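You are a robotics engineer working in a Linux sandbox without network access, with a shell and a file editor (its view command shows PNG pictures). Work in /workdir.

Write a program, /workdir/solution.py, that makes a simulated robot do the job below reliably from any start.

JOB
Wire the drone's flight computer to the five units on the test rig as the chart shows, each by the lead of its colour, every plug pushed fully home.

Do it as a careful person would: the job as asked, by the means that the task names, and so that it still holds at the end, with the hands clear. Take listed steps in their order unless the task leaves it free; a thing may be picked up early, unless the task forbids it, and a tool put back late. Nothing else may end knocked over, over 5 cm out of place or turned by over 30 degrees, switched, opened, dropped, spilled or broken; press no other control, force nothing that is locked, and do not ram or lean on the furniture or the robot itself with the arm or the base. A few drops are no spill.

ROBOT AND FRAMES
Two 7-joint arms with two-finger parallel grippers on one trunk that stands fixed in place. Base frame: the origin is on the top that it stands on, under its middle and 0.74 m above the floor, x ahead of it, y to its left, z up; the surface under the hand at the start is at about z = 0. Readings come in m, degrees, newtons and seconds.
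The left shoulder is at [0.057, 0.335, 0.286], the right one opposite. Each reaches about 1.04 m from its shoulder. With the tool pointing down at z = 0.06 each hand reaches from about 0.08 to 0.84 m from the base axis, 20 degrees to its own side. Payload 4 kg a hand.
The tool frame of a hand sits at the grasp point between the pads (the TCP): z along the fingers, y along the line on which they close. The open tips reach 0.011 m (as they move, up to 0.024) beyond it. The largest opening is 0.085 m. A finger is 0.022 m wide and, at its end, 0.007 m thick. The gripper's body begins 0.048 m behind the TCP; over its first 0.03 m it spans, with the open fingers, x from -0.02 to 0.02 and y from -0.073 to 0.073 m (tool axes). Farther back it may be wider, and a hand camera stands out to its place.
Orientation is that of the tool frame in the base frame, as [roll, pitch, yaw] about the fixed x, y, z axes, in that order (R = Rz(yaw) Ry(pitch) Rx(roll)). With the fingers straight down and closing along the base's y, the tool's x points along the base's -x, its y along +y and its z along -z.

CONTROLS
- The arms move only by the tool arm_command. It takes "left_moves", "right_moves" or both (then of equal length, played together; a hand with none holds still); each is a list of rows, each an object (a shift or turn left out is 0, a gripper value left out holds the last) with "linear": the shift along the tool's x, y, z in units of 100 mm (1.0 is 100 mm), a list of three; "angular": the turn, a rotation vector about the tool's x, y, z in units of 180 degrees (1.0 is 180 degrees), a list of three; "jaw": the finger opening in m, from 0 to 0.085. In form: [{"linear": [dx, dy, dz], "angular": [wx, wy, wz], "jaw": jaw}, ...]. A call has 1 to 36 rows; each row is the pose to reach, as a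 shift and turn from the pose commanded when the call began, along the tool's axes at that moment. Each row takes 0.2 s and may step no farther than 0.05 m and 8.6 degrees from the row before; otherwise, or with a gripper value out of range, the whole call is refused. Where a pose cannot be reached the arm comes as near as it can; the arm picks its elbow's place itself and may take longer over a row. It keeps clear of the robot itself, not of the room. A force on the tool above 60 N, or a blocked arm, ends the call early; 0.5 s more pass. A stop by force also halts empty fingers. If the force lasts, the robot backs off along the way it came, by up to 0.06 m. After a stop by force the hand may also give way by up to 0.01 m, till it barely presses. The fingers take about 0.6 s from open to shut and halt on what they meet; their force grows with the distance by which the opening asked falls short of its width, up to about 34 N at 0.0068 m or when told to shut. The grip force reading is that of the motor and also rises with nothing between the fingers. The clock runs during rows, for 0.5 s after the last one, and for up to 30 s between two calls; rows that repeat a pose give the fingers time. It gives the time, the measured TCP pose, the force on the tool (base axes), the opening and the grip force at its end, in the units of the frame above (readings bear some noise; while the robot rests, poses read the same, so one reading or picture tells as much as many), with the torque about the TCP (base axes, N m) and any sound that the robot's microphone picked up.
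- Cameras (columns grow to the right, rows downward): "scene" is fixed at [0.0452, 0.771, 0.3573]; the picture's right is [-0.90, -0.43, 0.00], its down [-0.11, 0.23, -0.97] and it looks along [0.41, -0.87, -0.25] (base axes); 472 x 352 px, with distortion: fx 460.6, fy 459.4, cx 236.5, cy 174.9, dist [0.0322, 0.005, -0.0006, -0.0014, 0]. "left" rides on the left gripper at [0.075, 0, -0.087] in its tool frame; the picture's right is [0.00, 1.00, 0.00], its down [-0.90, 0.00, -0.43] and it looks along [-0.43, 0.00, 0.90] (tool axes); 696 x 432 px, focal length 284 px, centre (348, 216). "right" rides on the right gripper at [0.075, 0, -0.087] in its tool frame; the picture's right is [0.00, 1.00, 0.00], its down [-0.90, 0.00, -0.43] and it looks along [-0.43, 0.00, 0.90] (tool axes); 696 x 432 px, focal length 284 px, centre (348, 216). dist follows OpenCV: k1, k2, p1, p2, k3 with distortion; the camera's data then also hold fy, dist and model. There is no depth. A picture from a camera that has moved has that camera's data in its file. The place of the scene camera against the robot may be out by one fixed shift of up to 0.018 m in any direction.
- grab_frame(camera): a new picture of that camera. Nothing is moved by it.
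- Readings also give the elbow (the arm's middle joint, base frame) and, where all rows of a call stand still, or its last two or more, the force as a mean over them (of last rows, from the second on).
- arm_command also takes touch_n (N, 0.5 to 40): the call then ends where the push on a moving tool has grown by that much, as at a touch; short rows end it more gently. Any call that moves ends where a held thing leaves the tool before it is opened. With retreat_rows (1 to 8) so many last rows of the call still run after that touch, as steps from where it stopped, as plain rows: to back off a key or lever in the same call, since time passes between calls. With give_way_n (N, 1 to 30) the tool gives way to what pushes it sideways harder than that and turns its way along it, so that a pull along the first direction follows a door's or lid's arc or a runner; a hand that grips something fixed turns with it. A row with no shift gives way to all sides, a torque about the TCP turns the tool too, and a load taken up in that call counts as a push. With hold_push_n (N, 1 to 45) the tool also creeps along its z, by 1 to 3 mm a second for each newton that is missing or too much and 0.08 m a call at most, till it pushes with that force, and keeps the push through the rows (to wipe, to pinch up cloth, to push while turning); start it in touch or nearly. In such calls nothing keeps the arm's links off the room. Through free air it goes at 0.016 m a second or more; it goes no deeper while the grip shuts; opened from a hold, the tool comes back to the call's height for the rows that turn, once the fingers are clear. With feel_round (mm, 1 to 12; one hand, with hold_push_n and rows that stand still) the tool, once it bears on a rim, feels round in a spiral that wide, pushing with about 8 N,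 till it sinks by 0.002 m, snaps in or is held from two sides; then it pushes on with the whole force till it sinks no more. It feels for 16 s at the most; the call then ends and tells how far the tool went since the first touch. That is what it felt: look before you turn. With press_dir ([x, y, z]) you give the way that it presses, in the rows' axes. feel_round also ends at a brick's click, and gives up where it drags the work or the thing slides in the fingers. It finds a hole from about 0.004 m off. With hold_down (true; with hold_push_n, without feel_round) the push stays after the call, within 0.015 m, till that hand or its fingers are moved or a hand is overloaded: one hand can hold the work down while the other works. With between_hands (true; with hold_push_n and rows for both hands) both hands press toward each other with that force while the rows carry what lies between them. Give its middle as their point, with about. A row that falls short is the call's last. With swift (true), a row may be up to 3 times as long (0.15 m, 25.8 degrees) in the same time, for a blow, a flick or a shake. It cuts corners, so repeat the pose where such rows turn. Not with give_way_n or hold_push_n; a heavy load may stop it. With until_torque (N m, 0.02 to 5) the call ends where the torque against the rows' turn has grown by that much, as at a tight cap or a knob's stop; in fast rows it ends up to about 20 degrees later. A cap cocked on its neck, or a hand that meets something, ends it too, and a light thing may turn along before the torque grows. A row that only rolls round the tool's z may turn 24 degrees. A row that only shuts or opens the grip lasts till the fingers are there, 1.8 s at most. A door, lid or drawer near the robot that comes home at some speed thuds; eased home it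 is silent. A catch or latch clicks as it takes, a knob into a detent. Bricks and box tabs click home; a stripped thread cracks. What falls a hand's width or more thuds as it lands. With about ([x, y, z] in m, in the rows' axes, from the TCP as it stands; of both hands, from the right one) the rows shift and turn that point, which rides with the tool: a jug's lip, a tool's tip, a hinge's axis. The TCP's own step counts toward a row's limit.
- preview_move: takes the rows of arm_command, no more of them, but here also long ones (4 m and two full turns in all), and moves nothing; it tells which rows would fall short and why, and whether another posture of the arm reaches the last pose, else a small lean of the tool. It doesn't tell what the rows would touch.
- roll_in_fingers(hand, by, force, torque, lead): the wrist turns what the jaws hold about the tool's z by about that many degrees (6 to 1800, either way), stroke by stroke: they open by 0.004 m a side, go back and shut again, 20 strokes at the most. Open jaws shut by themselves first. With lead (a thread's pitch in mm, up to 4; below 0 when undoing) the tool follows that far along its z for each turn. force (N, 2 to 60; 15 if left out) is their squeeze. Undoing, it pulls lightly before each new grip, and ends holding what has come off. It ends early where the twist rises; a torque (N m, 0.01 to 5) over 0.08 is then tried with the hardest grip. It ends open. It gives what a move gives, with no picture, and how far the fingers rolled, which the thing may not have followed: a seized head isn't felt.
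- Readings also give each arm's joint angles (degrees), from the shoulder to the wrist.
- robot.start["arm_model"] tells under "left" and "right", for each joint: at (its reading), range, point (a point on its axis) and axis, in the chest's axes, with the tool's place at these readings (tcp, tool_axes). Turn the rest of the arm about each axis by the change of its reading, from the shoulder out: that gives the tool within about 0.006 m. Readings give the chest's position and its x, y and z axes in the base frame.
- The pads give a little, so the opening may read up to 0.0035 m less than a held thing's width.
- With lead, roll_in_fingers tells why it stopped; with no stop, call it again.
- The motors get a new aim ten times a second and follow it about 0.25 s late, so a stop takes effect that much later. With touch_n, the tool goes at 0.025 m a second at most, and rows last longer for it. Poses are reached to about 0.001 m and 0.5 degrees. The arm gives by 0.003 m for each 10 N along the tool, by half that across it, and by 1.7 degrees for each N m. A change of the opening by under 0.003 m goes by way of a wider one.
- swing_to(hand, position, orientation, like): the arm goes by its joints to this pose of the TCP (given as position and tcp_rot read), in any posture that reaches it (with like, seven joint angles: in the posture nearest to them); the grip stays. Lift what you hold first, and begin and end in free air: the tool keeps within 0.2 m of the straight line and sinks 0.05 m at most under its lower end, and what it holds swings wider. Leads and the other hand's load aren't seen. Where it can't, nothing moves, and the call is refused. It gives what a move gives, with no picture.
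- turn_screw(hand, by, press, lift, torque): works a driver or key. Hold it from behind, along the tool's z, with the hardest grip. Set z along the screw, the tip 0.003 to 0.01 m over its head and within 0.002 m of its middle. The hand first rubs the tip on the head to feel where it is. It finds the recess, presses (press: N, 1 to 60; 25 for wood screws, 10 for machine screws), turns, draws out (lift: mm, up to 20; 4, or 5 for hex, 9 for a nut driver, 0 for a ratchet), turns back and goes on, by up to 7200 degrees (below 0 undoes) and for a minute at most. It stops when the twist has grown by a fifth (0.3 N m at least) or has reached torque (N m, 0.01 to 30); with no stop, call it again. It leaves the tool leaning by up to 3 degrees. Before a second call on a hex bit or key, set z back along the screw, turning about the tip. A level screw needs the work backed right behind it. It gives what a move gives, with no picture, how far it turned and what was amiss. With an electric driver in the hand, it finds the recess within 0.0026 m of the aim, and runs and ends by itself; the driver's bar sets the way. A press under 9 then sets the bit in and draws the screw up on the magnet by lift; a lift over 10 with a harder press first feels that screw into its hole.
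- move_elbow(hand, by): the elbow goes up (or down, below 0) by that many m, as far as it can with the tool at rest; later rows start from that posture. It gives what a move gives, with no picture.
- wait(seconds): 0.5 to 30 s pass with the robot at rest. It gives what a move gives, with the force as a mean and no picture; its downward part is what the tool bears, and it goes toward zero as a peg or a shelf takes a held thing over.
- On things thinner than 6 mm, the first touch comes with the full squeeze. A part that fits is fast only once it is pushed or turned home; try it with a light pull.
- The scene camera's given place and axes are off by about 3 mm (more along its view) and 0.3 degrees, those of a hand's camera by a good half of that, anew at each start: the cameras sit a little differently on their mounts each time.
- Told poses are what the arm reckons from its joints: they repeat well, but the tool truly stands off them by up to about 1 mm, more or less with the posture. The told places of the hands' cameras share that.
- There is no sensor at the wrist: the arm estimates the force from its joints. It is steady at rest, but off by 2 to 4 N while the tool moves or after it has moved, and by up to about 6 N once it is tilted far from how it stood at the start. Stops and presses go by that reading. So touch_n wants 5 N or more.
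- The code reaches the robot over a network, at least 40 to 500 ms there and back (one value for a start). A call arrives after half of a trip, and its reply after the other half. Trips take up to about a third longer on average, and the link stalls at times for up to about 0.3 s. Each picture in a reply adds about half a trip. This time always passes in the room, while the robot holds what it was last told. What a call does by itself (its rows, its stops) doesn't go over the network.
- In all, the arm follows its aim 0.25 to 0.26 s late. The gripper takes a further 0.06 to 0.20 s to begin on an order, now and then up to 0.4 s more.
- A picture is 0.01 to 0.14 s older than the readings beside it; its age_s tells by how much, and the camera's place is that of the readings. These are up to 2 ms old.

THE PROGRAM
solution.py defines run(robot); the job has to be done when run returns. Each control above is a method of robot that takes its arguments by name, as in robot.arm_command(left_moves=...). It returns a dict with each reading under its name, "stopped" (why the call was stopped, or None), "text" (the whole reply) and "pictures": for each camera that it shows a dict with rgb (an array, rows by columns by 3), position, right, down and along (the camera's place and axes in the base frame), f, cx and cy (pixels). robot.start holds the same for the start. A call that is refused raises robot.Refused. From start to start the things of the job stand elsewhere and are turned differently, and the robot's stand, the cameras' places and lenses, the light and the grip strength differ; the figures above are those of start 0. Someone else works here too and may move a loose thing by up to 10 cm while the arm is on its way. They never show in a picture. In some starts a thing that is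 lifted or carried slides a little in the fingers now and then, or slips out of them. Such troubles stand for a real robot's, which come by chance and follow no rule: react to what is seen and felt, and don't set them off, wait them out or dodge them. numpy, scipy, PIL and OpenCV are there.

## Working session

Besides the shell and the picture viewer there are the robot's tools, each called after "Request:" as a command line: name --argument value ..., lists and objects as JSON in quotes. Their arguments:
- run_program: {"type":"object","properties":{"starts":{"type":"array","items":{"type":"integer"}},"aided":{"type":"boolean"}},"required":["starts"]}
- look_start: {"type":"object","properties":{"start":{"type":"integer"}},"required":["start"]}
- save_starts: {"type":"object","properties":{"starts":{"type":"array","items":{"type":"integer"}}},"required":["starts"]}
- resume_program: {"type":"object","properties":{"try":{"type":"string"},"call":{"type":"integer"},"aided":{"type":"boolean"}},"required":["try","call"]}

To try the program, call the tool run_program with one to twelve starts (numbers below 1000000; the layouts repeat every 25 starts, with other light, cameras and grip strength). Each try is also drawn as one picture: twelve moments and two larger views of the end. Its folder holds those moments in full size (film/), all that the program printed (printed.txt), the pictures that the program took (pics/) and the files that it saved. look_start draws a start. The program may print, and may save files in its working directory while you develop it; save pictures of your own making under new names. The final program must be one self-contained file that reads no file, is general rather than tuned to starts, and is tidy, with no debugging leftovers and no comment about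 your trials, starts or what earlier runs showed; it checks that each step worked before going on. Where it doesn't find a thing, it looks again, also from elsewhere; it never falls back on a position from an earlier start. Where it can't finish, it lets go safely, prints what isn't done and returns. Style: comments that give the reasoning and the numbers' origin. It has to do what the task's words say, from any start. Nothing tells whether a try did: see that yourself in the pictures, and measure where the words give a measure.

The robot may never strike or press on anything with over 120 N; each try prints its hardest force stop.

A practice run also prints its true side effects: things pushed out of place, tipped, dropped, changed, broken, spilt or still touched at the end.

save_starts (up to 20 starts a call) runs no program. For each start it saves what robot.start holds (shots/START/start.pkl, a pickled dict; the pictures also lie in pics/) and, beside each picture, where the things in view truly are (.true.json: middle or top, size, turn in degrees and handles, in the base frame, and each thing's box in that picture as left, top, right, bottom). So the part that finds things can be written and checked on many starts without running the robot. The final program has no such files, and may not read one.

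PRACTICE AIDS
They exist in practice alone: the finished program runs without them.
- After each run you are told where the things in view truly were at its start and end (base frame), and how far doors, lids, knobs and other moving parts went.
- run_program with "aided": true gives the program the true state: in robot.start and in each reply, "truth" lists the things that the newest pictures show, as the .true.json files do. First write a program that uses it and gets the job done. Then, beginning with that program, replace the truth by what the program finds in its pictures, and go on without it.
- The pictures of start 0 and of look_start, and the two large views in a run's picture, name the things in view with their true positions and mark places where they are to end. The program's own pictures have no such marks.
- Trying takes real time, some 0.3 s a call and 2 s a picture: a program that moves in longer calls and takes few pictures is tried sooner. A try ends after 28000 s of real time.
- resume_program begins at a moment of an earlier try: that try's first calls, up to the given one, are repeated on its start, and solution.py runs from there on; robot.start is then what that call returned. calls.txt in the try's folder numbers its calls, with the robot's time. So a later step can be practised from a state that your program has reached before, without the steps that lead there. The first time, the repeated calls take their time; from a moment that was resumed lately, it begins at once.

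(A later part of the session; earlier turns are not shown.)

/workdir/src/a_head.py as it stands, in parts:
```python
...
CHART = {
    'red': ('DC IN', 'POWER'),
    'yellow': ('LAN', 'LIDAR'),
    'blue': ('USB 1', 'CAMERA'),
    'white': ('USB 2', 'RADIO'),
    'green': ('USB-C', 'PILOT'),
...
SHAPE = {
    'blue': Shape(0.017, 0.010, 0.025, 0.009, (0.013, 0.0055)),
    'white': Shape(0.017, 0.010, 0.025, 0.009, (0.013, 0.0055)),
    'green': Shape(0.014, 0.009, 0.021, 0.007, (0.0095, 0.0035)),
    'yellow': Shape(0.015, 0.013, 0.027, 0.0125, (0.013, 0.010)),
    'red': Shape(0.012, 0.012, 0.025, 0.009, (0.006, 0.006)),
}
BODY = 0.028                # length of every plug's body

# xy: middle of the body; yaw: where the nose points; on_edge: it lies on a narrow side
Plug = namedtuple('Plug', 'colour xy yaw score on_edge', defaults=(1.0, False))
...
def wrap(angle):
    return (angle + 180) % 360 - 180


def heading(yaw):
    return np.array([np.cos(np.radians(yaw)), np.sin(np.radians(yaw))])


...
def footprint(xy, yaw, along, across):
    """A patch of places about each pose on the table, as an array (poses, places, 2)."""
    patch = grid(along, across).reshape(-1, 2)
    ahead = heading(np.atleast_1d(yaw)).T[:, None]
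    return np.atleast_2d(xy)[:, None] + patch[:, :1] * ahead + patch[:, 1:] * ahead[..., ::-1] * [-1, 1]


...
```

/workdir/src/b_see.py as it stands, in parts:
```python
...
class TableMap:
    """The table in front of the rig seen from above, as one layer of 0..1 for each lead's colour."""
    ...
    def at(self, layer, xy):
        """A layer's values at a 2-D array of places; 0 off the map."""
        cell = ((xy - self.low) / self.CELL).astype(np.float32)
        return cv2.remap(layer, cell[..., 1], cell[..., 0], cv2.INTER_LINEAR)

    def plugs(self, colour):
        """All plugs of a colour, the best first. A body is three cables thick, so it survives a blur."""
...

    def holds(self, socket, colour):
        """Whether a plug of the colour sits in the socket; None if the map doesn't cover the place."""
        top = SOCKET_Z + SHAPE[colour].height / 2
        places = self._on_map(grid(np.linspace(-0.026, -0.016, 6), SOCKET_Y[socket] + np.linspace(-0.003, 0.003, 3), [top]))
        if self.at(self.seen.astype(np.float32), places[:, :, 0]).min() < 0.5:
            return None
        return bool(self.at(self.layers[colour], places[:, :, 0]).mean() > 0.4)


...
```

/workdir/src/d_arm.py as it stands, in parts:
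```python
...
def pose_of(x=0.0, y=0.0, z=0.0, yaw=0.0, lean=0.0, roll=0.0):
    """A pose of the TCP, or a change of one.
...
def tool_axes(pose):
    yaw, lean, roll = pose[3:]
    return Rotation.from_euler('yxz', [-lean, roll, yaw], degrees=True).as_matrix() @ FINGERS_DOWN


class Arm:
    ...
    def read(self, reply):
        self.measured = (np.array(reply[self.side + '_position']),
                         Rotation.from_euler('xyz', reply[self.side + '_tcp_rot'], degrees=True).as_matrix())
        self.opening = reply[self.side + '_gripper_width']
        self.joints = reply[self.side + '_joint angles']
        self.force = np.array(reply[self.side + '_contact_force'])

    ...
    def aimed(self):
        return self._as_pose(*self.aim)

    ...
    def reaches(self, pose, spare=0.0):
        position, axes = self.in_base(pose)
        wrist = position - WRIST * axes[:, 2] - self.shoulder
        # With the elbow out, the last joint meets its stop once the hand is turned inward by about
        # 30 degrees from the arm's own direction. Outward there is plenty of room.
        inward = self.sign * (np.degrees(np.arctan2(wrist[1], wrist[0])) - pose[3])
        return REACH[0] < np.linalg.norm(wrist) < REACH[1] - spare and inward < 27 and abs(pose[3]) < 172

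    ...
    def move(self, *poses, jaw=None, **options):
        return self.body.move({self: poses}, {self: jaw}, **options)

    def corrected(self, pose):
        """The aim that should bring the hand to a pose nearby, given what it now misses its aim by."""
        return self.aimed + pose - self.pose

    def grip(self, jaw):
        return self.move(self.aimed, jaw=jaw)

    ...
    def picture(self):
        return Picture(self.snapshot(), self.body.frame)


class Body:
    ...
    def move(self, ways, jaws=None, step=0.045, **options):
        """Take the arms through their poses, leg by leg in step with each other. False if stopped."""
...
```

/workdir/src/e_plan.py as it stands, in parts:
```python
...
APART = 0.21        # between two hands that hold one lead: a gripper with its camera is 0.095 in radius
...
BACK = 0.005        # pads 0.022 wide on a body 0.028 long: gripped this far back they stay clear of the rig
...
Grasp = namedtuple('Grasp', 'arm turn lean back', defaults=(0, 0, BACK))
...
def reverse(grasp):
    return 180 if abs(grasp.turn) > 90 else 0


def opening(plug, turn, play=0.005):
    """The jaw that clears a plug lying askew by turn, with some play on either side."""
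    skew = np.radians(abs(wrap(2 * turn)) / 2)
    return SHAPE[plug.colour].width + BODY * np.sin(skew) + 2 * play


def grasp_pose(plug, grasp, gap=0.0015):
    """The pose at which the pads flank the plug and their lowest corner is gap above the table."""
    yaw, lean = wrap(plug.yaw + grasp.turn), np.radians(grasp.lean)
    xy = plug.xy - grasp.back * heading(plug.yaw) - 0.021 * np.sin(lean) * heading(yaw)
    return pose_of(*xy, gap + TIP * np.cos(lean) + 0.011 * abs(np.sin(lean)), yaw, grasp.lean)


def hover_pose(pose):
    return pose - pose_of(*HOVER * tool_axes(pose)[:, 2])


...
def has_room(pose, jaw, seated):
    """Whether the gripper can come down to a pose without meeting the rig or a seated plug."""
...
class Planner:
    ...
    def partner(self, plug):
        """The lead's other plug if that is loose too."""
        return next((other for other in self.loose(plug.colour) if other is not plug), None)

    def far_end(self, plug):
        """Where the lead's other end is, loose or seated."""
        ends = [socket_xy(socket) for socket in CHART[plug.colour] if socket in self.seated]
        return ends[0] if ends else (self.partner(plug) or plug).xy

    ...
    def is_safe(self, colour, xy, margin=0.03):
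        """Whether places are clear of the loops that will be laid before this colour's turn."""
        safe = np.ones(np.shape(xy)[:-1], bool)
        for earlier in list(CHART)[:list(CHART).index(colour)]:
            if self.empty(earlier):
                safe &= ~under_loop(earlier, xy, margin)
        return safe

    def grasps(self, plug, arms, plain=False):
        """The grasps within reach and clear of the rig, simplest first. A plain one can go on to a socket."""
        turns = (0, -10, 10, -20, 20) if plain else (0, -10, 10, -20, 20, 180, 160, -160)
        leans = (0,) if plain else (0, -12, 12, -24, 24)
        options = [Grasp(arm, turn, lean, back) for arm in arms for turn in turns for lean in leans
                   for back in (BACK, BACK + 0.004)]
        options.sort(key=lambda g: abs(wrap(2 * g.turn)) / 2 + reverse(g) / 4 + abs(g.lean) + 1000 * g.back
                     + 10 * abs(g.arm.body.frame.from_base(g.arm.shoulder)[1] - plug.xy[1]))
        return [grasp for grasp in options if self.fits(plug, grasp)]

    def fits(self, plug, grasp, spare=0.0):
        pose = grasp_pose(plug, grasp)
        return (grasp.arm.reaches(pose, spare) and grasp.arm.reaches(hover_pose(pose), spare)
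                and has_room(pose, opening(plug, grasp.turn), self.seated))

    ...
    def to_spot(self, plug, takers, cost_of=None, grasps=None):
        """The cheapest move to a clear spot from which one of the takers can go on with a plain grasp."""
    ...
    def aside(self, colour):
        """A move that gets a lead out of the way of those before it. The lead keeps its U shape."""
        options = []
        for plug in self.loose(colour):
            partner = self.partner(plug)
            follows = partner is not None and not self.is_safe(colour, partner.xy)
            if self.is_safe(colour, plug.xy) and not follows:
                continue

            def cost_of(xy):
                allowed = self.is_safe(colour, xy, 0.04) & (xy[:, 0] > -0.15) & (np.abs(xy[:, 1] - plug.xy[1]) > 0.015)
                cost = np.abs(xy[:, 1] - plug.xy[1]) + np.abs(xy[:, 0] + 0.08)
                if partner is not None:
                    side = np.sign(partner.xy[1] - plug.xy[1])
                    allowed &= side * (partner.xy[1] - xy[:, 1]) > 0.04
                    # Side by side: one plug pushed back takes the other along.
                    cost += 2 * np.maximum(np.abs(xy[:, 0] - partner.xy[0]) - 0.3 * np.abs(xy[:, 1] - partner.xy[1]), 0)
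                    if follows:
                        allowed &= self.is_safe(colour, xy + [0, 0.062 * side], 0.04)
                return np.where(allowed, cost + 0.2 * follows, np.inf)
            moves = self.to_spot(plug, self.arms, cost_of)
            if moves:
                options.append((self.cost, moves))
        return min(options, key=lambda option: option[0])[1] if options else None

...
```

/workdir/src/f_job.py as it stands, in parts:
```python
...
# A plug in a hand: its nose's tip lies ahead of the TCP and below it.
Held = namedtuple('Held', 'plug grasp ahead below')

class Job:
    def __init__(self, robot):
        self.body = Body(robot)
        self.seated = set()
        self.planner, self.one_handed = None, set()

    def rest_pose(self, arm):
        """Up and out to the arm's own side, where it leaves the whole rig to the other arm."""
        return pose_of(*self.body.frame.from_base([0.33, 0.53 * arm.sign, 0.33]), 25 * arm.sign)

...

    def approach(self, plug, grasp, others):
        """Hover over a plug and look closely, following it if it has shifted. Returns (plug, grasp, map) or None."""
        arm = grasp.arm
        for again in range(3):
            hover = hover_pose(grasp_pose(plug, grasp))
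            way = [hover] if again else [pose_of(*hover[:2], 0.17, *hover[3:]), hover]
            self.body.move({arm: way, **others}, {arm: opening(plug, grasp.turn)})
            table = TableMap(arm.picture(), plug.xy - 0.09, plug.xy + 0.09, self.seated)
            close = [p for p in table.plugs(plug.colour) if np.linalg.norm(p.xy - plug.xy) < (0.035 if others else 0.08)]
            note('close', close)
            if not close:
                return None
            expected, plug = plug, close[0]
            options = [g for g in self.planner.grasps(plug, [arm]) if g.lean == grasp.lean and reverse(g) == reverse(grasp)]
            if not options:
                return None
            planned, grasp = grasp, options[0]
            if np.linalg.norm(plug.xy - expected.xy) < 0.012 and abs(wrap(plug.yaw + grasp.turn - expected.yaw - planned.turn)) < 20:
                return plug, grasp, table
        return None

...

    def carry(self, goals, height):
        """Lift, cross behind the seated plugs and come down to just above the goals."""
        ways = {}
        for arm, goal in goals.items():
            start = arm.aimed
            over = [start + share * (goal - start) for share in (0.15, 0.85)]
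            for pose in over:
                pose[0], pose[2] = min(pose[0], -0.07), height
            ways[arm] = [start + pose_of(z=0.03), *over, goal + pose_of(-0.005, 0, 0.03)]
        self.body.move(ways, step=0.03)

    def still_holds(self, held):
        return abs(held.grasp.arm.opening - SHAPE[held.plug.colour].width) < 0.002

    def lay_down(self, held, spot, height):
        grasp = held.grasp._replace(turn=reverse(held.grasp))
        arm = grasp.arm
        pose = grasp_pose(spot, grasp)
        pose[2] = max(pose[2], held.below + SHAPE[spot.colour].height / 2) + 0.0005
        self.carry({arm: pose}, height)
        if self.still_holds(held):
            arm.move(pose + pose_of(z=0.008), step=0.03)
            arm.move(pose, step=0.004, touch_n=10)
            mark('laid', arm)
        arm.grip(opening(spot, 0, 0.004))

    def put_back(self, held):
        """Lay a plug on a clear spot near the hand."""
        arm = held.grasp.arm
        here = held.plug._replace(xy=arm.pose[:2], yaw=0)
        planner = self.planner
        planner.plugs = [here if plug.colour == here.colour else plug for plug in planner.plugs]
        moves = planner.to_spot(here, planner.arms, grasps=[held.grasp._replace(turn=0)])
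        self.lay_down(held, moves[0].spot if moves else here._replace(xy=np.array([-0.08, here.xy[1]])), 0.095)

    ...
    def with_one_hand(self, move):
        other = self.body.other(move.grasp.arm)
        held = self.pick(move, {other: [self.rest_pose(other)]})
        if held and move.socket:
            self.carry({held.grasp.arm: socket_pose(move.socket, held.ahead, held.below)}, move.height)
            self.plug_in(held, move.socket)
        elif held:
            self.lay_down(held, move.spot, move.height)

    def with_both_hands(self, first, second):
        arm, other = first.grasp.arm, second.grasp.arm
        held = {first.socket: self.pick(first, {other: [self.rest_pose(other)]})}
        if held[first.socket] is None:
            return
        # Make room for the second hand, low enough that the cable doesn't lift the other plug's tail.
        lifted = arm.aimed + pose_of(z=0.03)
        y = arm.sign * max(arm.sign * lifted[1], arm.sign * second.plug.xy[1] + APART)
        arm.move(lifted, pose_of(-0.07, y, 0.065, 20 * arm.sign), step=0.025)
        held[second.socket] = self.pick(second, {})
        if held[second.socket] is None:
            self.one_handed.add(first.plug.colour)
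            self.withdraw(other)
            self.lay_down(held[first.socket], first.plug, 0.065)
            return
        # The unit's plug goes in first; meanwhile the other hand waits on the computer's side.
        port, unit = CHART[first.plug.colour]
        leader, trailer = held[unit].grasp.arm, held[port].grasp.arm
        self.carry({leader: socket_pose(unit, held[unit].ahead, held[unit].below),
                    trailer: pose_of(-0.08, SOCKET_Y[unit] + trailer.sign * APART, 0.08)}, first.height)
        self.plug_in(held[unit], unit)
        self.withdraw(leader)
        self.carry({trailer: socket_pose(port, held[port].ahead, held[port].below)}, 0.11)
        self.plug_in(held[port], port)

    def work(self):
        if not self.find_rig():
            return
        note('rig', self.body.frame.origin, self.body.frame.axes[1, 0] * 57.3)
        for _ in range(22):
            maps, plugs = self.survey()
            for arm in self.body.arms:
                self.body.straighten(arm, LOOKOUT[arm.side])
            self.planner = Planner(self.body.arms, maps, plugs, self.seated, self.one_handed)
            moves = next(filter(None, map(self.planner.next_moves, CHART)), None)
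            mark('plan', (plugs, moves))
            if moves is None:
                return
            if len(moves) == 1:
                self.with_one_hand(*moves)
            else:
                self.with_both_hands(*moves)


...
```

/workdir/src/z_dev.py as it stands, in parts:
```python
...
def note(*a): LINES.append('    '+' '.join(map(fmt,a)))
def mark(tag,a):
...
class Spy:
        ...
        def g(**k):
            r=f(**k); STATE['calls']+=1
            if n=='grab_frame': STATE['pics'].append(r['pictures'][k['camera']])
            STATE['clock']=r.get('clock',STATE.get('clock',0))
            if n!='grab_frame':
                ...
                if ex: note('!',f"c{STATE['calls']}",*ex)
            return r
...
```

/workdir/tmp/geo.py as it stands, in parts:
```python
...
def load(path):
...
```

```bash
cd /workdir; python3 - <<'P'
p='/workdir/src/e_plan.py'; s=open(p).read()
s=s.replace('''            if self.is_safe(colour, plug.xy) and not follows:
                continue
''','''            side = partner and np.sign(partner.xy[1] - plug.xy[1])
            # A plug that lies safely moves only to make room for the other one.
            if self.is_safe(colour, plug.xy) and (not follows or self.is_safe(colour, plug.xy + [0, 0.052 * side], 0.04)):
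                continue
''').replace('''                    side = np.sign(partner.xy[1] - plug.xy[1])
                    allowed &= side''','''                    allowed &= side''')
s=s.replace('''def opening(plug, turn, play=0.005):
    """The jaw that clears a plug lying askew by turn, with some play on either side."""
    skew = np.radians(abs(wrap(2 * turn)) / 2)
    return SHAPE[plug.colour].width + BODY * np.sin(skew) + 2 * play
''','''def by_cable(grasp):
    return grasp.back > BODY


def thickness(plug, grasp):
    return CABLE if by_cable(grasp) else SHAPE[plug.colour].width


def opening(plug, grasp, play=0.005):
    """The jaw that clears what is to be gripped, lying askew as it may, with some play on either side."""
    skew = np.radians(abs(wrap(2 * grasp.turn)) / 2)
    return thickness(plug, grasp) + BODY * np.sin(skew) + 2 * play
''')
s=s.replace("has_room(pose, opening(plug, grasp.turn), self.seated)","has_room(pose, opening(plug, grasp), self.seated)")
s=s.replace("def grasps(self, plug, arms, plain=False):","def grasps(self, plug, arms, plain=False, backs=(BACK, BACK + 0.004)):")
s=s.replace("""        options = [Grasp(arm, turn, lean, back) for arm in arms for turn in turns for lean in leans
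                   for back in (BACK, BACK + 0.004)]
""","""        options = [Grasp(arm, turn, lean, back) for arm in arms for turn in turns for lean in leans for back in backs]
""")
open(p,'w').write(s)

p='/workdir/src/a_head.py'; s=open(p).read()
s=s.replace("BODY = 0.028                # length of every plug's body\n","BODY = 0.028                # length of every plug's body\nCABLE = 0.004               # a cable's thickness\n")
open(p,'w').write(s)

p='/workdir/src/b_see.py'; s=open(p).read()
s=s.replace('''    def holds(self''','''    def covers(self, plug):
        """How many square mm of the plug's body and boot another lead lies on."""
        half = SHAPE[plug.colour].width / 2
        body = footprint(plug.xy, plug.yaw, np.arange(-0.014, 0.012, self.CELL), np.arange(-half, half, self.CELL))
        boot = footprint(plug.xy, plug.yaw, np.arange(-0.036, -0.014, self.CELL), np.arange(-0.002, 0.0021, self.CELL))
        return int((self.at(self.others(plug.colour), np.hstack([body, boot])) > 0.5).sum())

    def stretches(self, colour):
        """Where a lead's cable runs straight with room for a finger on either side, as rows of x, y, yaw."""
        own, others = self.layers[colour], self.others(colour)
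        cells = np.argwhere(own[::2, ::2] > 0.6)[:1500] * 2
        if not len(cells):
            return np.zeros((0, 3))
        xy = np.repeat(self.low + cells * self.CELL, 18, 0)
        yaw = np.tile(np.arange(-90, 90, 10), len(cells))
        along, across = np.arange(-0.013, 0.0131, 0.002), np.arange(0.006, 0.0171, 0.002)
        line = self.at(own, footprint(xy, yaw, along, [0])).min(1)
        beside = self.at(np.maximum(own, others), footprint(xy, yaw, along, np.r_[-across, across])).max(1)
        over = self.at(others, footprint(xy, yaw, along, [-0.003, 0, 0.003])).max(1)
        return np.c_[xy, yaw][(line > 0.4) & (beside < 0.45) & (over < 0.45)]

    def holds(self''')
open(p,'w').write(s)

p='/workdir/src/f_job.py'; s=open(p).read()
a=s.index("    def approach(self"); b=s.index("    def carry(self")
s=s[:a]+'''    def look_closely(self, plug, grasp, others=None):
        """Hover over a grasp and map the table about it; meanwhile the other arm may go its way."""
        arm, hover = grasp.arm, hover_pose(grasp_pose(plug, grasp))
        way = [pose_of(*hover[:2], 0.17, *hover[3:]), hover] if arm.aimed[2] > 0.15 else [hover]
        self.body.move({arm: way, **(others or {})}, {arm: opening(plug, grasp)})
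        return TableMap(arm.picture(), plug.xy - 0.11, plug.xy + 0.11, self.seated)

    def pick(self, move, second=False):
        """Find the plug again from close by, following it if it has shifted, and grip it. Returns a Held or None."""
        plug, grasp = move.plug, move.grasp
        other = self.body.other(grasp.arm)
        for _ in range(3):
            table = self.look_closely(plug, grasp, None if second else {other: [self.rest_pose(other)]})
            # The first of two plugs, once moved, may have pulled the second along.
            close = [p for p in table.plugs(plug.colour) if np.linalg.norm(p.xy - plug.xy) < (0.08 if second else 0.025)]
            note('close', close)
            if not close or second and abs(close[0].xy[1] - other.pose[1]) < APART - 0.04:
                return None
            options = [g for g in self.planner.grasps(close[0], [grasp.arm])
                       if g.lean == grasp.lean and reverse(g) == reverse(grasp)]
            if not options:
                return None
            shift = grasp_pose(close[0], options[0]) - grasp_pose(plug, grasp)
            plug, grasp = close[0], options[0]
            if np.linalg.norm(shift[:2]) < 0.012 and abs(shift[3]) < 20:
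                break
        else:
            return None
        # A cable lying across the plug would be caught between the pads and carried along.
        if table.covers(plug):
            note('covered', table.covers(plug))
        if table.covers(plug) > 20:
            self.stuck = plug
            return None
        # The fingertips pass over a cable that lies close beside it.
        across = np.arange(SHAPE[plug.colour].width / 2 + 0.003, opening(plug, grasp) / 2 + 0.008, 0.001)
        fingers = footprint(plug.xy - grasp.back * heading(plug.yaw), plug.yaw + grasp.turn,
                            np.arange(-0.012, 0.0121, 0.001), np.r_[-across, across])
        crowded = (table.at(np.maximum(table.others(plug.colour), table.layers[plug.colour]), fingers) > 0.5).sum()
        if crowded > 15:
            note('crowded', crowded)
        held = self.take(plug, grasp, CABLE + 0.0005 if crowded > 15 else 0.0015)
        if held is None:
            self.stuck = plug
        return held

    def take(self, plug, grasp, gap):
        """Come down from the hover, to gap above the table, and grip. Returns a Held or None."""
        arm, shape = grasp.arm, SHAPE[plug.colour]
        pose = arm.corrected(grasp_pose(plug, grasp, gap))
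        arm.move(pose + pose_of(z=0.02), jaw=opening(plug, grasp))
        if not arm.move(pose, step=0.005, touch_n=10) and arm.pose[2] > pose[2] + 0.002:
            note('landed on something', arm.pose - pose)
            return None
        arm.grip(0.0)
        note('grip', arm.opening)
        mark('shut', arm)
        widths = [CABLE] if by_cable(grasp) else [shape.width, shape.height]
        width = min(widths, key=lambda width: abs(arm.opening - width))
        if abs(arm.opening - width) > (0.003 if by_cable(grasp) else 0.0015):
            arm.grip(opening(plug, grasp))
            return None
        return Held(plug._replace(on_edge=width != widths[0]), grasp, arm.opening, grasp.back + shape.tip,
                    arm.pose[2] - shape.height / 2)

    def free(self, colour, end):
        """Draw a plug that can't be gripped, or seen, into the open by its cable. end is about where it lies."""
        planner = self.planner
        stretches = np.vstack([table.stretches(colour) for table in planner.maps])
        for x, y, yaw in sorted(stretches, key=lambda s: np.linalg.norm(s[:2] - end)):
            back = np.linalg.norm(end - [x, y])
            if not BODY + 0.008 < back < 0.13:
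                continue
            yaw = yaw if heading(yaw) @ (end - [x, y]) > 0 else wrap(yaw + 180)
            plug = Plug(colour, [x, y] + back * heading(yaw), yaw)
            planner.replace(end, plug)
            moves = planner.to_spot(plug, planner.arms, grasps=planner.grasps(plug, planner.arms, backs=[back]))
            if moves:
                break
        else:
            return False
        _, grasp, _, spot, _ = moves[0]
        other = self.body.other(grasp.arm)
        stretches = self.look_closely(plug, grasp, {other: [self.rest_pose(other)]}).stretches(colour)
        stretches = stretches[np.linalg.norm(stretches[:, :2] - [x, y], axis=1) < 0.012]
        note('free', plug, back, spot, len(stretches))
        if len(stretches):
            yaw += np.mean(wrap(2 * (stretches[:, 2] - yaw)) / 2)
            plug = Plug(colour, stretches[:, :2].mean(0) + back * heading(yaw), yaw)
            held = self.take(plug, grasp, 0.0005)
            if held:
                grasp.arm.move(grasp.arm.aimed + pose_of(*-0.025 * heading(yaw), 0.003), step=0.01)
                self.lay_down(held, spot, 0.07)
        return True

'''+s[b:]
s=s.replace("Held = namedtuple('Held', 'plug grasp ahead below')","Held = namedtuple('Held', 'plug grasp width ahead below')")
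s=s.replace("return abs(held.grasp.arm.opening - SHAPE[held.plug.colour].width) < 0.002","return abs(held.grasp.arm.opening - held.width) < 0.002")
s=s.replace("        arm.grip(opening(spot, 0, 0.004))\n","""        arm.grip(held.width + 0.008)

    def roll_over(self, held, side):
        \"\"\"A plug that stood on edge is tipped well past its balance (30 degrees) and let go, to fall flat.\"\"\"
        arm = held.grasp.arm
        pose = arm.aimed
        middle = pose[:3] + 0.017 * tool_axes(pose)[:, 2]
        middle[0], middle[2] = min(middle[0], -0.08), 0.019     # the lower finger then just clears the table
        for roll in (55 * side, -55 * side):
            tipped = pose_of(*middle, *pose[3:5], roll)
            tipped[:3] -= 0.017 * tool_axes(tipped)[:, 2]
            if arm.reaches(tipped) and has_room(tipped, 0.025, self.seated):
                arm.move(pose + pose_of(z=0.04), tipped + pose_of(z=0.04), tipped + pose_of(z=0.008), step=0.02)
                arm.move(tipped, step=0.004, touch_n=10)
                arm.grip(held.width + 0.008)
                arm.move(hover_pose(tipped), hover_pose(pose), step=0.02)
                return
        self.put_back(held)
""")
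s=s.replace("""        planner = self.planner
        planner.plugs = [here if plug.colour == here.colour else plug for plug in planner.plugs]
""","""        planner = self.planner
        planner.replace(held.plug.xy, here)
""")
s=s.replace("""        other = self.body.other(move.grasp.arm)
        held = self.pick(move, {other: [self.rest_pose(other)]})
        if held and move.socket:""","""        held = self.pick(move)
        if held and held.plug.on_edge:
            self.roll_over(held, 1)
        elif held and move.socket:""")
s=s.replace("self.pick(first, {other: [self.rest_pose(other)]})","self.pick(first)").replace("self.pick(second, {})","self.pick(second, second=True)")
s=s.replace("self.planner, self.one_handed = None, set()\n","self.planner, self.one_handed, self.stuck = None, set(), None\n")
s=s.replace("""            moves = next(filter(None, map(self.planner.next_moves, CHART)), None)
""","""            if self.stuck:
                stuck, self.stuck = self.stuck, None
                mark('plan', (plugs, None))
                if self.free(stuck.colour, stuck.xy):
                    continue
            moves = next(filter(None, map(self.planner.next_moves, CHART)), None)
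""")
s=s.replace("for _ in range(22):","for _ in range(24):")
open(p,'w').write(s)
p='/workdir/src/e_plan.py'; s=open(p).read()
s=s.replace('''    def far_end(self''','''    def replace(self, xy, plug):
        """Take note that the plug of this colour that was seen at xy is now the given one."""
        self.plugs = [other for other in self.plugs
                      if other.colour != plug.colour or np.linalg.norm(other.xy - xy) > 0.012] + [plug]

    def far_end(self''')
open(p,'w').write(s)
P
./build.sh; cd tmp; python3 t_plan.py 2 21 11 20 | cut -c1-170
```

```text
2 15 10 2s y(-8,3)L^ y(-8,-2)L^ dcinR w(-8,-46)R w(-8,-40)R poweR^ lidaR+lanL usb1L g(-11,40)Ll-12 g(-10,34)Ll-12^ cameL w(-14,-34)Rl-12 usb2R+radiL g(-17,27)Ll-12 usb-L+
21 13 10 1s dcinR w(-8,-46)R w(-8,-40)R^ poweR lidaR+lanL usb1L g(-8,40)L g(-8,34)L cameL w(-14,-34)Rl-12 usb2R+radiL g(-17,27)Ll-12 usb-L+piloR
11 14 10 2s dcinR w(-8,-46)R w(-8,-40)R poweR lidaR+lanL usb1L g(-8,40)L g(-8,34)L b(-14,22)R cameL w(-14,-34)Rl-12 usb2R+radiL g(-17,27)Ll-12 usb-L+piloR
20 15 10 2s y(-8,3)R y(-8,-2)R^ dcinR w(-8,-46)R w(-8,-40)R^ r(-14,-11)L poweR lidaR+lanL usb1Lt-10 g(-8,40)L g(-8,34)L cameL w(-17,-26)Rl-24 usb2R+radiL usb-L+piloR
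```

Request:
run_program --starts '[0,9,16,2,20,13]' --aided true

```text
start 0: the program ran to its end; ended at 442 s after 299 calls; force stops 0; side effects: none; picture: runs/012_start0/film.png
truly, at the start (base frame, m): blue lead middle [0.244, 0.122, 0.004]; blue plug middle [0.367, 0.095, 0.005], turned -110.0 degrees; blue plug middle [0.331, 0.062, 0.005], turned -104.0 degrees; white lead middle [0.303, -0.273, 0.003]; white plug middle [0.419, -0.249, 0.005], turned -92.0 degrees; white plug middle [0.417, -0.305, 0.005], turned -92.0 degrees; green lead middle [0.236, 0.185, 0.002]; green plug middle [0.326, 0.258, 0.005], turned -63.0 degrees; green plug middle [0.35, 0.208, 0.005], turned -68.0 degrees; yellow lead middle [0.296, -0.064, 0.003]; yellow plug middle [0.406, -0.017, 0.007], turned -80.0 degrees; yellow plug middle [0.416, -0.072, 0.007], turned -80.0 degrees; red lead middle [0.226, -0.143, 0.003]; red plug middle [0.344, -0.146, 0.006], turned -105.0 degrees; red plug middle [0.329, -0.2, 0.006], turned -105.0 degrees; wiring chart middle [0.664, -0.02, 0.133], turned -90.0 degrees
truly, at the end (base frame, m): blue lead middle [0.335, 0.169, 0.019]; blue plug middle [0.434, 0.28, 0.036], turned -90.0 degrees; blue plug middle [0.434, 0.058, 0.036], turned -90.0 degrees; white lead middle [0.324, 0.089, 0.019]; white plug middle [0.434, 0.15, 0.036], turned -90.0 degrees; white plug middle [0.434, 0.024, 0.036], turned -90.0 degrees; green lead middle [0.328, -0.093, 0.019]; green plug middle [0.434, -0.01, 0.036], turned -90.0 degrees; green plug middle [0.434, -0.175, 0.036], turned -90.0 degrees; yellow lead middle [0.336, -0.157, 0.018]; yellow plug middle [0.437, -0.044, 0.036], turned -90.0 degrees; yellow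 plug middle [0.437, -0.27, 0.036], turned -90.0 degrees; red lead middle [0.351, -0.224, 0.019]; red plug middle [0.434, -0.08, 0.036], turned -85.0 degrees; red plug middle [0.434, -0.365, 0.036], turned -90.0 degrees
truly, parts that move: stapler arm turns from 0 (shut) to 9 (open) degrees: -0 at the start, -0 to -0 on the way, -0 at the end
cycles 15 t 441.5

start 9: the program ran to its end; ended at 473 s after 318 calls; force stops 0; side effects: none; picture: runs/012_start9/film.png
truly, at the start (base frame, m): blue lead middle [0.24, 0.061, 0.003]; blue plug middle [0.332, 0.134, 0.005], turned -65.0 degrees; blue plug middle [0.356, 0.083, 0.005], turned -65.0 degrees; white lead middle [0.245, -0.209, 0.003]; white plug middle [0.362, -0.225, 0.005], turned -111.0 degrees; white plug middle [0.341, -0.277, 0.005], turned -111.0 degrees; green lead middle [0.208, 0.25, 0.002]; green plug middle [0.312, 0.304, 0.005], turned -77.0 degrees; green plug middle [0.325, 0.249, 0.005], turned -77.0 degrees; yellow lead middle [0.184, -0.092, 0.003]; yellow plug middle [0.282, -0.024, 0.007], turned -69.0 degrees; yellow plug middle [0.303, -0.076, 0.007], turned -69.0 degrees; red lead middle [0.26, -0.119, 0.003]; red plug middle [0.377, -0.087, 0.006], turned -119.0 degrees; red plug middle [0.35, -0.136, 0.006], turned -119.0 degrees; wiring chart middle [0.614, -0.02, 0.133], turned -90.0 degrees
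truly, at the end (base frame, m): blue lead middle [0.285, 0.169, 0.019]; blue plug middle [0.384, 0.28, 0.036], turned -90.0 degrees; blue plug middle [0.384, 0.058, 0.036], turned -90.0 degrees; white lead middle [0.274, 0.089, 0.02]; white plug middle [0.384, 0.15, 0.036], turned -90.0 degrees; white plug middle [0.384, 0.024, 0.036], turned -90.0 degrees; green lead middle [0.278, -0.093, 0.019]; green plug middle [0.384, -0.01, 0.036], turned -90.0 degrees; green plug middle [0.384, -0.175, 0.036], turned -90.0 degrees; yellow lead middle [0.286, -0.158, 0.019]; yellow plug middle [0.387, -0.044, 0.036], turned -90.0 degrees; yellow plug middle [0.387, -0.27, 0.036], turned -90.0 degrees; red lead middle [0.306, -0.229, 0.019]; red plug middle [0.384, -0.079, 0.036], turned -88.0 degrees; red plug middle [0.384, -0.365, 0.036], turned -90.0 degrees; stapler arm middle [0.591, 0.58, 0.041], turned to -0.0 degrees (shut 0.0, open 9.0)
truly, parts that move: stapler arm turns from 0 (shut) to 9 (open) degrees: -0 at the start, -0 to -0 on the way, -0 at the end
cycles 16 t 472.2

start 16: the program ran to its end; ended at 509 s after 303 calls; force stops 0; side effects: none; picture: runs/012_start16/film.png
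truly, at the start (base frame, m): blue lead middle [0.173, 0.062, 0.003]; blue plug middle [0.283, 0.02, 0.005], turned -125.0 degrees; blue plug middle [0.251, -0.026, 0.005], turned -125.0 degrees; white lead middle [0.237, -0.274, 0.003]; white plug middle [0.354, -0.289, 0.005], turned -111.0 degrees; white plug middle [0.334, -0.341, 0.005], turned -111.0 degrees; green lead middle [0.184, 0.194, 0.002]; green plug middle [0.289, 0.244, 0.005], turned -79.0 degrees; green plug middle [0.3, 0.189, 0.005], turned -79.0 degrees; yellow lead middle [0.198, -0.181, 0.004]; yellow plug middle [0.309, -0.144, 0.007], turned -84.0 degrees; yellow plug middle [0.316, -0.2, 0.007], turned -84.0 degrees; red lead middle [0.125, -0.124, 0.003]; red plug middle [0.24, -0.103, 0.006], turned -93.0 degrees; red plug middle [0.237, -0.159, 0.006], turned -93.0 degrees; wiring chart middle [0.602, -0.101, 0.133], turned -89.0 degrees
truly, at the end (base frame, m): blue lead middle [0.284, 0.07, 0.019]; blue plug middle [0.384, 0.18, 0.036], turned -89.0 degrees; blue plug middle [0.384, -0.042, 0.036], turned -91.0 degrees; white lead middle [0.274, -0.011, 0.02]; white plug middle [0.384, 0.05, 0.036], turned -90.0 degrees; white plug middle [0.384, -0.076, 0.036], turned -90.0 degrees; green lead middle [0.278, -0.193, 0.019]; green plug middle [0.384, -0.11, 0.036], turned -90.0 degrees; green plug middle [0.384, -0.275, 0.036], turned -90.0 degrees; yellow lead middle [0.313, -0.262, 0.024]; yellow plug middle [0.387, -0.37, 0.036], turned -90.0 degrees; yellow plug middle [0.387, -0.144, 0.036], turned -90.0 degrees; red lead middle [0.307, -0.324, 0.022]; red plug middle [0.384, -0.465, 0.036], turned -90.0 degrees; red plug middle [0.382, -0.179, 0.035], turned -88.0 degrees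; stapler arm middle [0.591, 0.48, 0.041], turned to -0.0 degrees (shut 0.0, open 9.0)
truly, parts that move: stapler arm turns from 0 (shut) to 9 (open) degrees: -0 at the start, -0 to -0 on the way, -0 at the end
cycles 16 t 508.0

start 2: the program ran to its end; ended at 407 s after 275 calls; force stops 0; side effects: none; picture: runs/012_start2/film.png
truly, at the start (base frame, m): blue lead middle [0.298, 0.183, 0.003]; blue plug middle [0.382, 0.265, 0.005], turned -60.0 degrees; blue plug middle [0.411, 0.217, 0.005], turned -60.0 degrees; white lead middle [0.298, -0.158, 0.003]; white plug middle [0.41, -0.195, 0.005], turned -122.0 degrees; white plug middle [0.38, -0.242, 0.005], turned -122.0 degrees; green lead middle [0.167, 0.252, 0.002]; green plug middle [0.268, 0.309, 0.005], turned -75.0 degrees; green plug middle [0.283, 0.255, 0.005], turned -75.0 degrees; yellow lead middle [0.255, 0.015, 0.003]; yellow plug middle [0.367, 0.056, 0.007], turned -84.0 degrees; yellow plug middle [0.374, 0.001, 0.007], turned -84.0 degrees; red lead middle [0.145, -0.004, 0.004]; red plug middle [0.26, 0.022, 0.006], turned -90.0 degrees; red plug middle [0.259, -0.033, 0.006], turned -91.0 degrees; wiring chart middle [0.659, 0.038, 0.133], turned -91.0 degrees
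truly, at the end (base frame, m): blue lead middle [0.335, 0.22, 0.019]; blue plug middle [0.434, 0.33, 0.036], turned -90.0 degrees; blue plug middle [0.434, 0.108, 0.036], turned -91.0 degrees; white lead middle [0.324, 0.139, 0.019]; white plug middle [0.434, 0.2, 0.036], turned -90.0 degrees; white plug middle [0.434, 0.074, 0.036], turned -90.0 degrees; green lead middle [0.328, -0.043, 0.019]; green plug middle [0.434, 0.04, 0.036], turned -90.0 degrees; green plug middle [0.434, -0.125, 0.036], turned -90.0 degrees; yellow lead middle [0.336, -0.107, 0.019]; yellow plug middle [0.437, 0.006, 0.036], turned -90.0 degrees; yellow plug middle [0.437, -0.22, 0.036], turned -90.0 degrees; red lead middle [0.359, -0.177, 0.024]; red plug middle [0.434, -0.315, 0.036], turned -90.0 degrees; red plug middle [0.433, -0.03, 0.036], turned -84.0 degrees; stapler arm middle [0.641, 0.63, 0.041], turned to -0.0 degrees (shut 0.0, open 9.0)
truly, parts that move: stapler arm turns from 0 (shut) to 9 (open) degrees: -0 at the start, -0 to -0 on the way, -0 at the end
cycles 13 t 406.3

start 20: the program ran to its end; ended at 426 s after 302 calls; force stops 0; side effects: none; picture: runs/012_start20/film.png
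truly, at the start (base frame, m): blue lead middle [0.258, 0.069, 0.003]; blue plug middle [0.34, 0.154, 0.005], turned -58.0 degrees; blue plug middle [0.37, 0.106, 0.005], turned -58.0 degrees; white lead middle [0.241, -0.219, 0.003]; white plug middle [0.358, -0.213, 0.005], turned -101.0 degrees; white plug middle [0.348, -0.268, 0.005], turned -101.0 degrees; green lead middle [0.249, 0.332, 0.002]; green plug middle [0.364, 0.31, 0.005], turned -115.0 degrees; green plug middle [0.34, 0.259, 0.005], turned -115.0 degrees; yellow lead middle [0.229, -0.074, 0.003]; yellow plug middle [0.346, -0.081, 0.007], turned -103.0 degrees; yellow plug middle [0.334, -0.136, 0.007], turned -103.0 degrees; red lead middle [0.133, -0.15, 0.003]; red plug middle [0.247, -0.121, 0.006], turned -89.0 degrees; red plug middle [0.248, -0.176, 0.006], turned -92.0 degrees; wiring chart middle [0.61, -0.101, 0.133], turned -89.0 degrees
truly, at the end (base frame, m): blue lead middle [0.285, 0.119, 0.017]; blue plug middle [0.384, 0.23, 0.034], turned -90.0 degrees; blue plug middle [0.384, 0.008, 0.036], turned -90.0 degrees; white lead middle [0.274, 0.039, 0.02]; white plug middle [0.384, 0.1, 0.036], turned -90.0 degrees; white plug middle [0.384, -0.026, 0.036], turned -90.0 degrees; green lead middle [0.278, -0.143, 0.019]; green plug middle [0.384, -0.06, 0.036], turned -90.0 degrees; green plug middle [0.384, -0.225, 0.036], turned -90.0 degrees; yellow lead middle [0.287, -0.204, 0.019]; yellow plug middle [0.387, -0.094, 0.036], turned -90.0 degrees; yellow plug middle [0.387, -0.32, 0.036], turned -90.0 degrees; red lead middle [0.3, -0.275, 0.019]; red plug middle [0.384, -0.13, 0.036], turned -85.0 degrees; red plug middle [0.384, -0.415, 0.036], turned -90.0 degrees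; stapler arm middle [0.591, 0.53, 0.041], turned to -0.0 degrees (shut 0.0, open 9.0)
truly, parts that move: stapler arm turns from 0 (shut) to 9 (open) degrees: -0 at the start, -0 to -0 on the way, -0 at the end
cycles 15 t 425.4

start 13: the program ran to its end; ended at 542 s after 358 calls; force stops 0; side effects: none; picture: runs/012_start13/film.png
truly, at the start (base frame, m): blue lead middle [0.119, 0.008, 0.004]; blue plug middle [0.24, -0.008, 0.005], turned -86.0 degrees; white lead middle [0.116, -0.233, 0.003]; white plug middle [0.233, -0.233, 0.005], turned -104.0 degrees; white plug middle [0.22, -0.287, 0.005], turned -104.0 degrees; green lead middle [0.088, 0.236, 0.002]; yellow lead middle [0.212, 0.051, 0.003]; yellow plug middle [0.331, 0.04, 0.007], turned -109.0 degrees; yellow plug middle [0.312, -0.013, 0.007], turned -106.0 degrees; red lead middle [0.188, -0.181, 0.003]; red plug middle [0.288, -0.147, 0.006], turned -69.0 degrees; red plug middle [0.308, -0.199, 0.006], turned -69.0 degrees; wiring chart middle [0.614, -0.02, 0.133], turned -90.0 degrees
truly, at the end (base frame, m): blue lead middle [0.306, 0.17, 0.023]; blue plug middle [0.384, 0.058, 0.036], turned -90.0 degrees; blue plug middle [0.384, 0.279, 0.036], turned -89.0 degrees; white lead middle [0.273, 0.089, 0.02]; white plug middle [0.384, 0.15, 0.036], turned -90.0 degrees; white plug middle [0.384, 0.024, 0.036], turned -90.0 degrees; green lead middle [0.278, -0.093, 0.019]; green plug middle [0.384, -0.01, 0.036], turned -90.0 degrees; green plug middle [0.384, -0.175, 0.036], turned -90.0 degrees; yellow lead middle [0.286, -0.158, 0.019]; yellow plug middle [0.387, -0.044, 0.036], turned -90.0 degrees; yellow plug middle [0.387, -0.27, 0.036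], turned -90.0 degrees; red lead middle [0.303, -0.219, 0.019]; red plug middle [0.384, -0.078, 0.036], turned -90.0 degrees; red plug middle [0.384, -0.365, 0.036], turned -90.0 degrees; stapler arm middle [0.591, 0.58, 0.041], turned to -0.0 degrees (shut 0.0, open 9.0)
truly, parts that move: stapler arm turns from 0 (shut) to 9 (open) degrees: -0 at the start, -0 to -0 on the way, -0 at the end
cycles 14 t 540.9
```

```bash
cd /workdir/tmp; grep -h END ../runs/012*/log.txt; grep -h -E "covered|free|landed|lost|!|not seen|swung|crowded|push [1-9]" ../runs/012*/log.txt | cut -c1-130 | sed 's/^ *//' | awk '{printf "%s ; ", $0} END {print ""}' | cut -c1-3500; python3 - <<'P'
import pickle,numpy as np
for s in (16,2,0,20):
    D=pickle.load(open(f'../runs/012_start{s}/rec.pkl','rb')); n=-1; last=None; out=[]
    for d in D:
        if d['tag']=='plan': n+=1; continue
        for t in d['truth']:
            c=np.array(t['centre'])-d['frame'][0]
            if t['name']==('red plug' if s!=20 else 'blue plug') and abs(c[1]-(-0.068 if s!=20 else 0.29))<0.006 and c[2]>0.03 and c[0]>-0.023:
                v=(*np.round(t['centre'],4).tolist(),t['yaw'],t['tilt'])
                if v!=last: out.append(f"#{n}{d['tag']}{v}"); last=v
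    print(s,*out[:7])
P
```

```text
END b0.4340 b0.4340 w0.4340 w0.4340 g0.4340 g0.4340 y0.4370 y0.4370 r0.4340 r0.4340
END b0.3840 b0.3840 w0.3840 w0.3840 g0.3840 g0.3840 y0.3870 y0.3870 r0.3840 r0.3840
END b0.3840 b0.3840 w0.3840 w0.3840 g0.3840 g0.3840 y0.3870 y0.3870 r0.3840 r0.3820
END b0.4340 b0.4340 w0.4340 w0.4340 g0.4340 g0.4340 y0.4370 y0.4370 r0.4340 r0.4330
END b0.3840 b0.3840 w0.3840 w0.3840 g0.3840 g0.3840 y0.3870 y0.3870 r0.3840 r0.3840
END b0.3840 b0.3840 w0.3840 w0.3840 g0.3840 g0.3840 y0.3870 y0.3870 r0.3840 r0.3840
! c233 left hand out of reach, approached as far as the arm can: row 8 (row 8: joint 1, 7 at its end (1 is at the shoulder); s ; swung left [-12.7 46 -65.9 75.7 26.2 96.4 130.1] ; ! c284 right hand out of reach, approached as far as the arm can: row 7 (row 7: joint 1, 7 at its end (1 is at the shoulder);  ; swung right [-20.7 39.6 -57.6 80.6 21.3 93.7 142.9] ; swung left [-98.2 32.1 -97.2 96.5 31.6 88.4 153.8] ; covered 1 ; ! c152 left hand out of reach, approached as far as the arm can: row 1 (row 1: joint 3, 7 at its end (1 is at the shoulder); s ; ! c154 left hand out of reach, approached as far as the arm can: row 1 (row 1: joint 3, 7 at its end (1 is at the shoulder); s ; ! c159 left hand out of reach, approached as far as the arm can: row 4 (row 4: joint 1, 3, 7 at its end (1 is at the shoulder) ; push 1 3.4 False [ 0.7 -1.9] F [-24.3  -2.3   2.2] ; push 2 6.5 False [ 0.8 -4. ] F [-20.6  -1.9  -0.7] ; push 3 6 False [ 1.1 -2.5] F [-22.5  -2.7   1.1] ; push 4 4.7 False [ 0.9 -1.2] F [-21.2  -0.9   2.3] ; push 5 8 False [ 0.9 -2.6] F [-19.   -4.1  -0.4] ; push 6 9.1 False [ 0.3 -2. ] F [-15.8  -2.9   0. ] ; push 7 15.9 False [ 0.7 -1.3] F [-8.  -2.   0.7] ; push 8 12.7 False [ 0.4 -1.9] F [-11.1  -0.9   1.7] ; swung left [-18.7 47.4 -78.9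 85.8 29.1 94.5 119.1] ; ! c342 right hand out of reach, approached as far as the arm can: row 7 (row 7: joint 1, 7 at its end (1 is at the shoulder);  ; swung right [-26 35.8 -62.9 90 19.5 89.9 140.3] ; swung left [-98.9 31.9 -97.6 96.9 31.7 87.8 153.5] ; swung right [-98.2 32.8 -98.1 96.6 32.2 88.7 153] ; crowded 110 ; crowded 111 ; crowded 146 ; ! c253 left hand out of reach, approached as far as the arm can: row 11 (row 11: joint 1, 7 at its end (1 is at the shoulder); ; swung left [-2.5 52.2 -77.8 75.6 31.6 96.6 110.4] ; crowded 50 ; ! c206 left hand out of reach, approached as far as the arm can: row 6 (row 6: joint 1, 7 at its end (1 is at the shoulder); s ; swung left [-18.9 42.8 -63.2 79.1 24.4 95.2 136.5] ; ! c258 right hand out of reach, approached as far as the arm can: row 8 (row 8: joint 1, 7 at its end (1 is at the shoulder);  ; swung right [-17 45.7 -67.6 77.5 27.1 96.7 131.5] ; swung left [-98.7 31.6 -97.1 96.9 31.5 87.8 154] ; swung right [-98.7 31.4 -97.1 96.8 31.4 87.7 154.2] ; crowded 20 ; ! c250 left hand out of reach, approached as far as the arm can: row 9 (row 9: joint 1, 7 at its end (1 is at the shoulder); s ; swung left [-10.2 50.1 -78.7 80.9 30.4 95.6 114.1] ; crowded 115 ; swung left [-18.3 47.9 -79.5 85.5 29.5 94.9 118.5] ; ! c237 left hand out of reach, approached as far as the arm can: row 8 (row 8: joint 1, 7 at its end (1 is at the shoulder); s ; swung left [-18.2 48.4 -80.2 85.5 30.1 95.2 117.9] ; ! c303 right hand out of reach, approached as far as the arm can: row 7 (row 7: joint 1, 7 at its end (1 is at the shoulder);  ; swung right [-26.7 35 -62.5 90.6 18.9 89.3 141.2] ; 
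16 #3shut(0.384, -0.178, 0.036, -90.0, 90) #6laid(0.382, -0.18, 0.036, -86.0, 91) #8shut(0.382, -0.181, 0.033, -84.0, 99) #8push(0.382, -0.179, 0.035, -87.0, 94) #9shut(0.382, -0.179, 0.035, -88.0, 93)
2 #1shut(0.434, -0.028, 0.036, -90.0, 89) #4shut(0.434, -0.028, 0.036, -89.0, 89) #4shut(0.434, -0.03, 0.036, -83.0, 91) #4push(0.434, -0.03, 0.036, -84.0, 91) #4push(0.433, -0.03, 0.036, -84.0, 91)
0 #3shut(0.434, -0.078, 0.036, -90.0, 89) #6shut(0.434, -0.078, 0.036, -89.0, 90) #6shut(0.434, -0.08, 0.036, -85.0, 91)
20 #12shut(0.384, 0.23, 0.034, -90.0, 94)
```

```bash
cd /workdir/tmp; ./lg.sh 012_start0 12 14 | sed -E 's/ ; (close|grip|socket|let go|push )[^;]*//g; s/approached as far as the arm can//; s/\(1 is at[^;]*;//' | cut -c1-600; ./lg.sh 012_start13 4 9 | sed -E 's/ ; (grip|socket|let go|push [1-9])[^;]*//g; s/approached as far as the arm can//g; s/\(1 is at[^;]*;//g' | cut -c1-900; python3 - <<'P'
import pickle
st=pickle.load(open('../shots/0/start.pkl','rb')); print(st['arm_model']['left']['range'])
P
```

```text
#12 t=297 c209 w(-97,-450,-11E|73) -> USB 2 r[0 0 0.005] h0.2 + w(-172,-296,33|85) -> RADIO l[0 0 0.005] h0.2; grip 0.0172 ; J -60 46 -51 130 68 38 125 ; shutT[ 2.5 0.5 -0.9]t90y0; close [w(-167,-295,52|100)]; J -99 -70 -142 46 -37 74 75 ; shutT[ 3.1 0.1 -0.8]t90y-1; J -143 -35 -161 115 -20 33 176 ; pushT[2.6 0.1 0. ]t90y-1; let go [0. 0. 0.] [-2.8 0. -0.4] ; ! c233 left hand out of reach, : row 8 (row 8: joint 1, 7 at its end  short; J 18 54 -48 93 47 56 97 ; pushT[ 2.6 -0.6 -0.6]t91y0; let go [0.1 0. 0.1] [-0.5 1.1 0. ] ; swung left [-12.7 46 -65.9 75.7 26.2 96.4 130.1]
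#13 t=359 c246 g(-81,336,7|90) -> g(-155,314,0|100) l[0 -12 0.005] h0.095; grip 0.014 ; J -37 53 -55 119 51 52 124 ; shutT[ 3.7 0.4 -2.3]t90y0 ; laidT[ 2.7 0.4 -2.5]t90y0
#14 t=377 c260 g(-104,395,1|85) -> USB-C l[0 0 0.005] h0.2 + g(-153,313,-8|89) -> PILOT r[0 0 0.005] h0.2; grip 0.014 ; J -49 46 -53 134 72 38 121 ; shutT[ 3.1 0.9 -0.8]t90y0; close [g(-141,309,-48|98)]; J -100 -72 -134 44 -45 77 83 ; shutT[ 3.3 0.3 -1.6]t90y1; J -148 -34 -163 116 -17 32 176 ; pushT[ 2.3 -1.6 -2.1]t90y0; let go [0.1 0. 0. ] [-1.6 -0.4 0.2] ; ! c284 right hand out of reach, : row 7 (row 7: joint 1, 7 at its end  shor; J 15 53 -50 94 48 56 98 ; pushT[ 4.1 0.3 -1.4]t90y0; let go [-0.1 -0.1 0. ] [-2.5 -0.9 0.8] ; swung right [-20.7 39.6 -57.6 80.6 21.3 93.7 142.9]

#4 t=104 c70 y(-89,-5,-14|93) -> LIDAR r[0 0 0.005] h0.2 + y(-70,48,-17|97) -> LAN l[0 0 0.005] h0.2 ; close [y(-89,-4,-16|98)]; J 29 44 -34 114 44 35 72 ; shutT[4.6 0. 1.4]t90y0 ; close [y(-64,51,5|92)] ; close [y(-61,51,2|97)]; J 19 46 -41 115 50 39 85 ; shutT[5.1 0.1 0.8]t91y0; J -20 35 -42 130 48 30 120 ; pushT[ 4.5 -0.6 1. ]t90y0 ; push 0 14.1 True [-0.3 0.1] F [-18.1 0.1 6. ]; socket -3.2 -1.8 -1.9 0.83 ; J 24 50 -45 98 44 51 92 ; pushT[5.5 0.7 1. ]t91y0 ; push 0 13.7 True [-0.5 0. ] F [-16.4 1.9 2.5]
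#5 t=160 c105 g(-193,257,-6|88) -> g(-80,398,20|100) l[0 -24 0.005] h0.095 ; close [g(-194,258,-6|100)]; J -15 49 -48 135 41 40 119 ; shutT[ 2.2 0.3 -4.6]t90y0 ; laidT[ 1.6 0.1 -5.1]t90y0
#6 t=180 c119 g(-192,198,-56|92) -> g(-80,335,0|100) l[0 -12 0.005] h0.095 ; close [g(-194,199,-55|99)]; J 9 46 -53 139 60 41 122 ; shutT[ 2. 0.1 -3.1]t90y0 ; laidT[ 2.5 -0.4 -3.6]t90y0
#7 t=200 c133 b(-134,-136,-22|99) -> USB 1 r[0 0 0.005] h0.2 + b(-152,-8,50|94) -> CAMERA l[0 0 0.005] h0.2 ; close [b(-131,-138,-26|96)] ; covered 1; J 21 35 -28 138 58 19 53 ; shutT[ 3.9 -0.5 3.5]t90y0 ; close [b(-148,-18,84|99)] ; close [b(-148,-18,83|100)]; J -97 -44 -145 113 -41 37 76 ; shutT[ 1.3 -0.1 0.3]t90y0; ! c152 left hand out of reach, : row 1 (row 1: joint 3, 7 at its end  short ; ! c154 left hand out of reach, : row 1 (row 1: joint 3, 7 at its end  short ; J -170 -27 -175 132 -2 21 175 ; pushT[ 2.2 -0.2 0.3]t90y1 ; push 0 12.5 True [-0.6 0.4] F [-10. 2.1 0.6]; ! c159 left hand out of reach, : row 4 (row 4: joint 1, 3, 7 at its end  sh; J 24 53 -48 94 46 55 91 ; pushT[3.8 0.6 3.9]t89y0 ; push 0 1.7 False [ 0.9 -0.7] F [-1.5 0. 0.5] ; J 24 52 -47 95 46 54 91 ; pushT[2.9 0.5 3.7]t91y0; J 34 47 -38 103 57 47 74 ; pushT[1.8 0. 4.4]t105y0; J 24 52 -47 95 45 53 92 ; pushT[1.2 0.1
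#8 t=332 c218 b(-55,83,-35|98) -> USB 1 l[0 0 0.005] h0.095 ; close [b(-55,83,-32|99)]; J 1 59 -65 118 70 56 106 ; shutT[ 2.6 0.1 -0.9]t91y0; J 4 53 -62 111 59 55 85 ; pushT[ 2.6 0.7 -0.1]t91y0 ; push 0 12.1 True [-0.2 -0.1] F [-15.6 1.7 4. ]
#9 t=357 c237 w(-78,-397,-4E|75) -> w(-155,-309,20|100) r[0 -24 0.005] h0.095 ; close [w(-82,-398,-3|94)]; J -48 58 -56 115 48 66 139 ; shutT[ 4.2 -0.7 -4.8]t90y0 ; laidT[ 4.7 -0.1 -5. ]t89y0
[[-175.0, 175.0], [-126.0, 126.0], [-175.0, 175.0], [2.0, 145.0], [-175.0, 175.0], [-117.0, 117.0], [-175.0, 175.0]]
```

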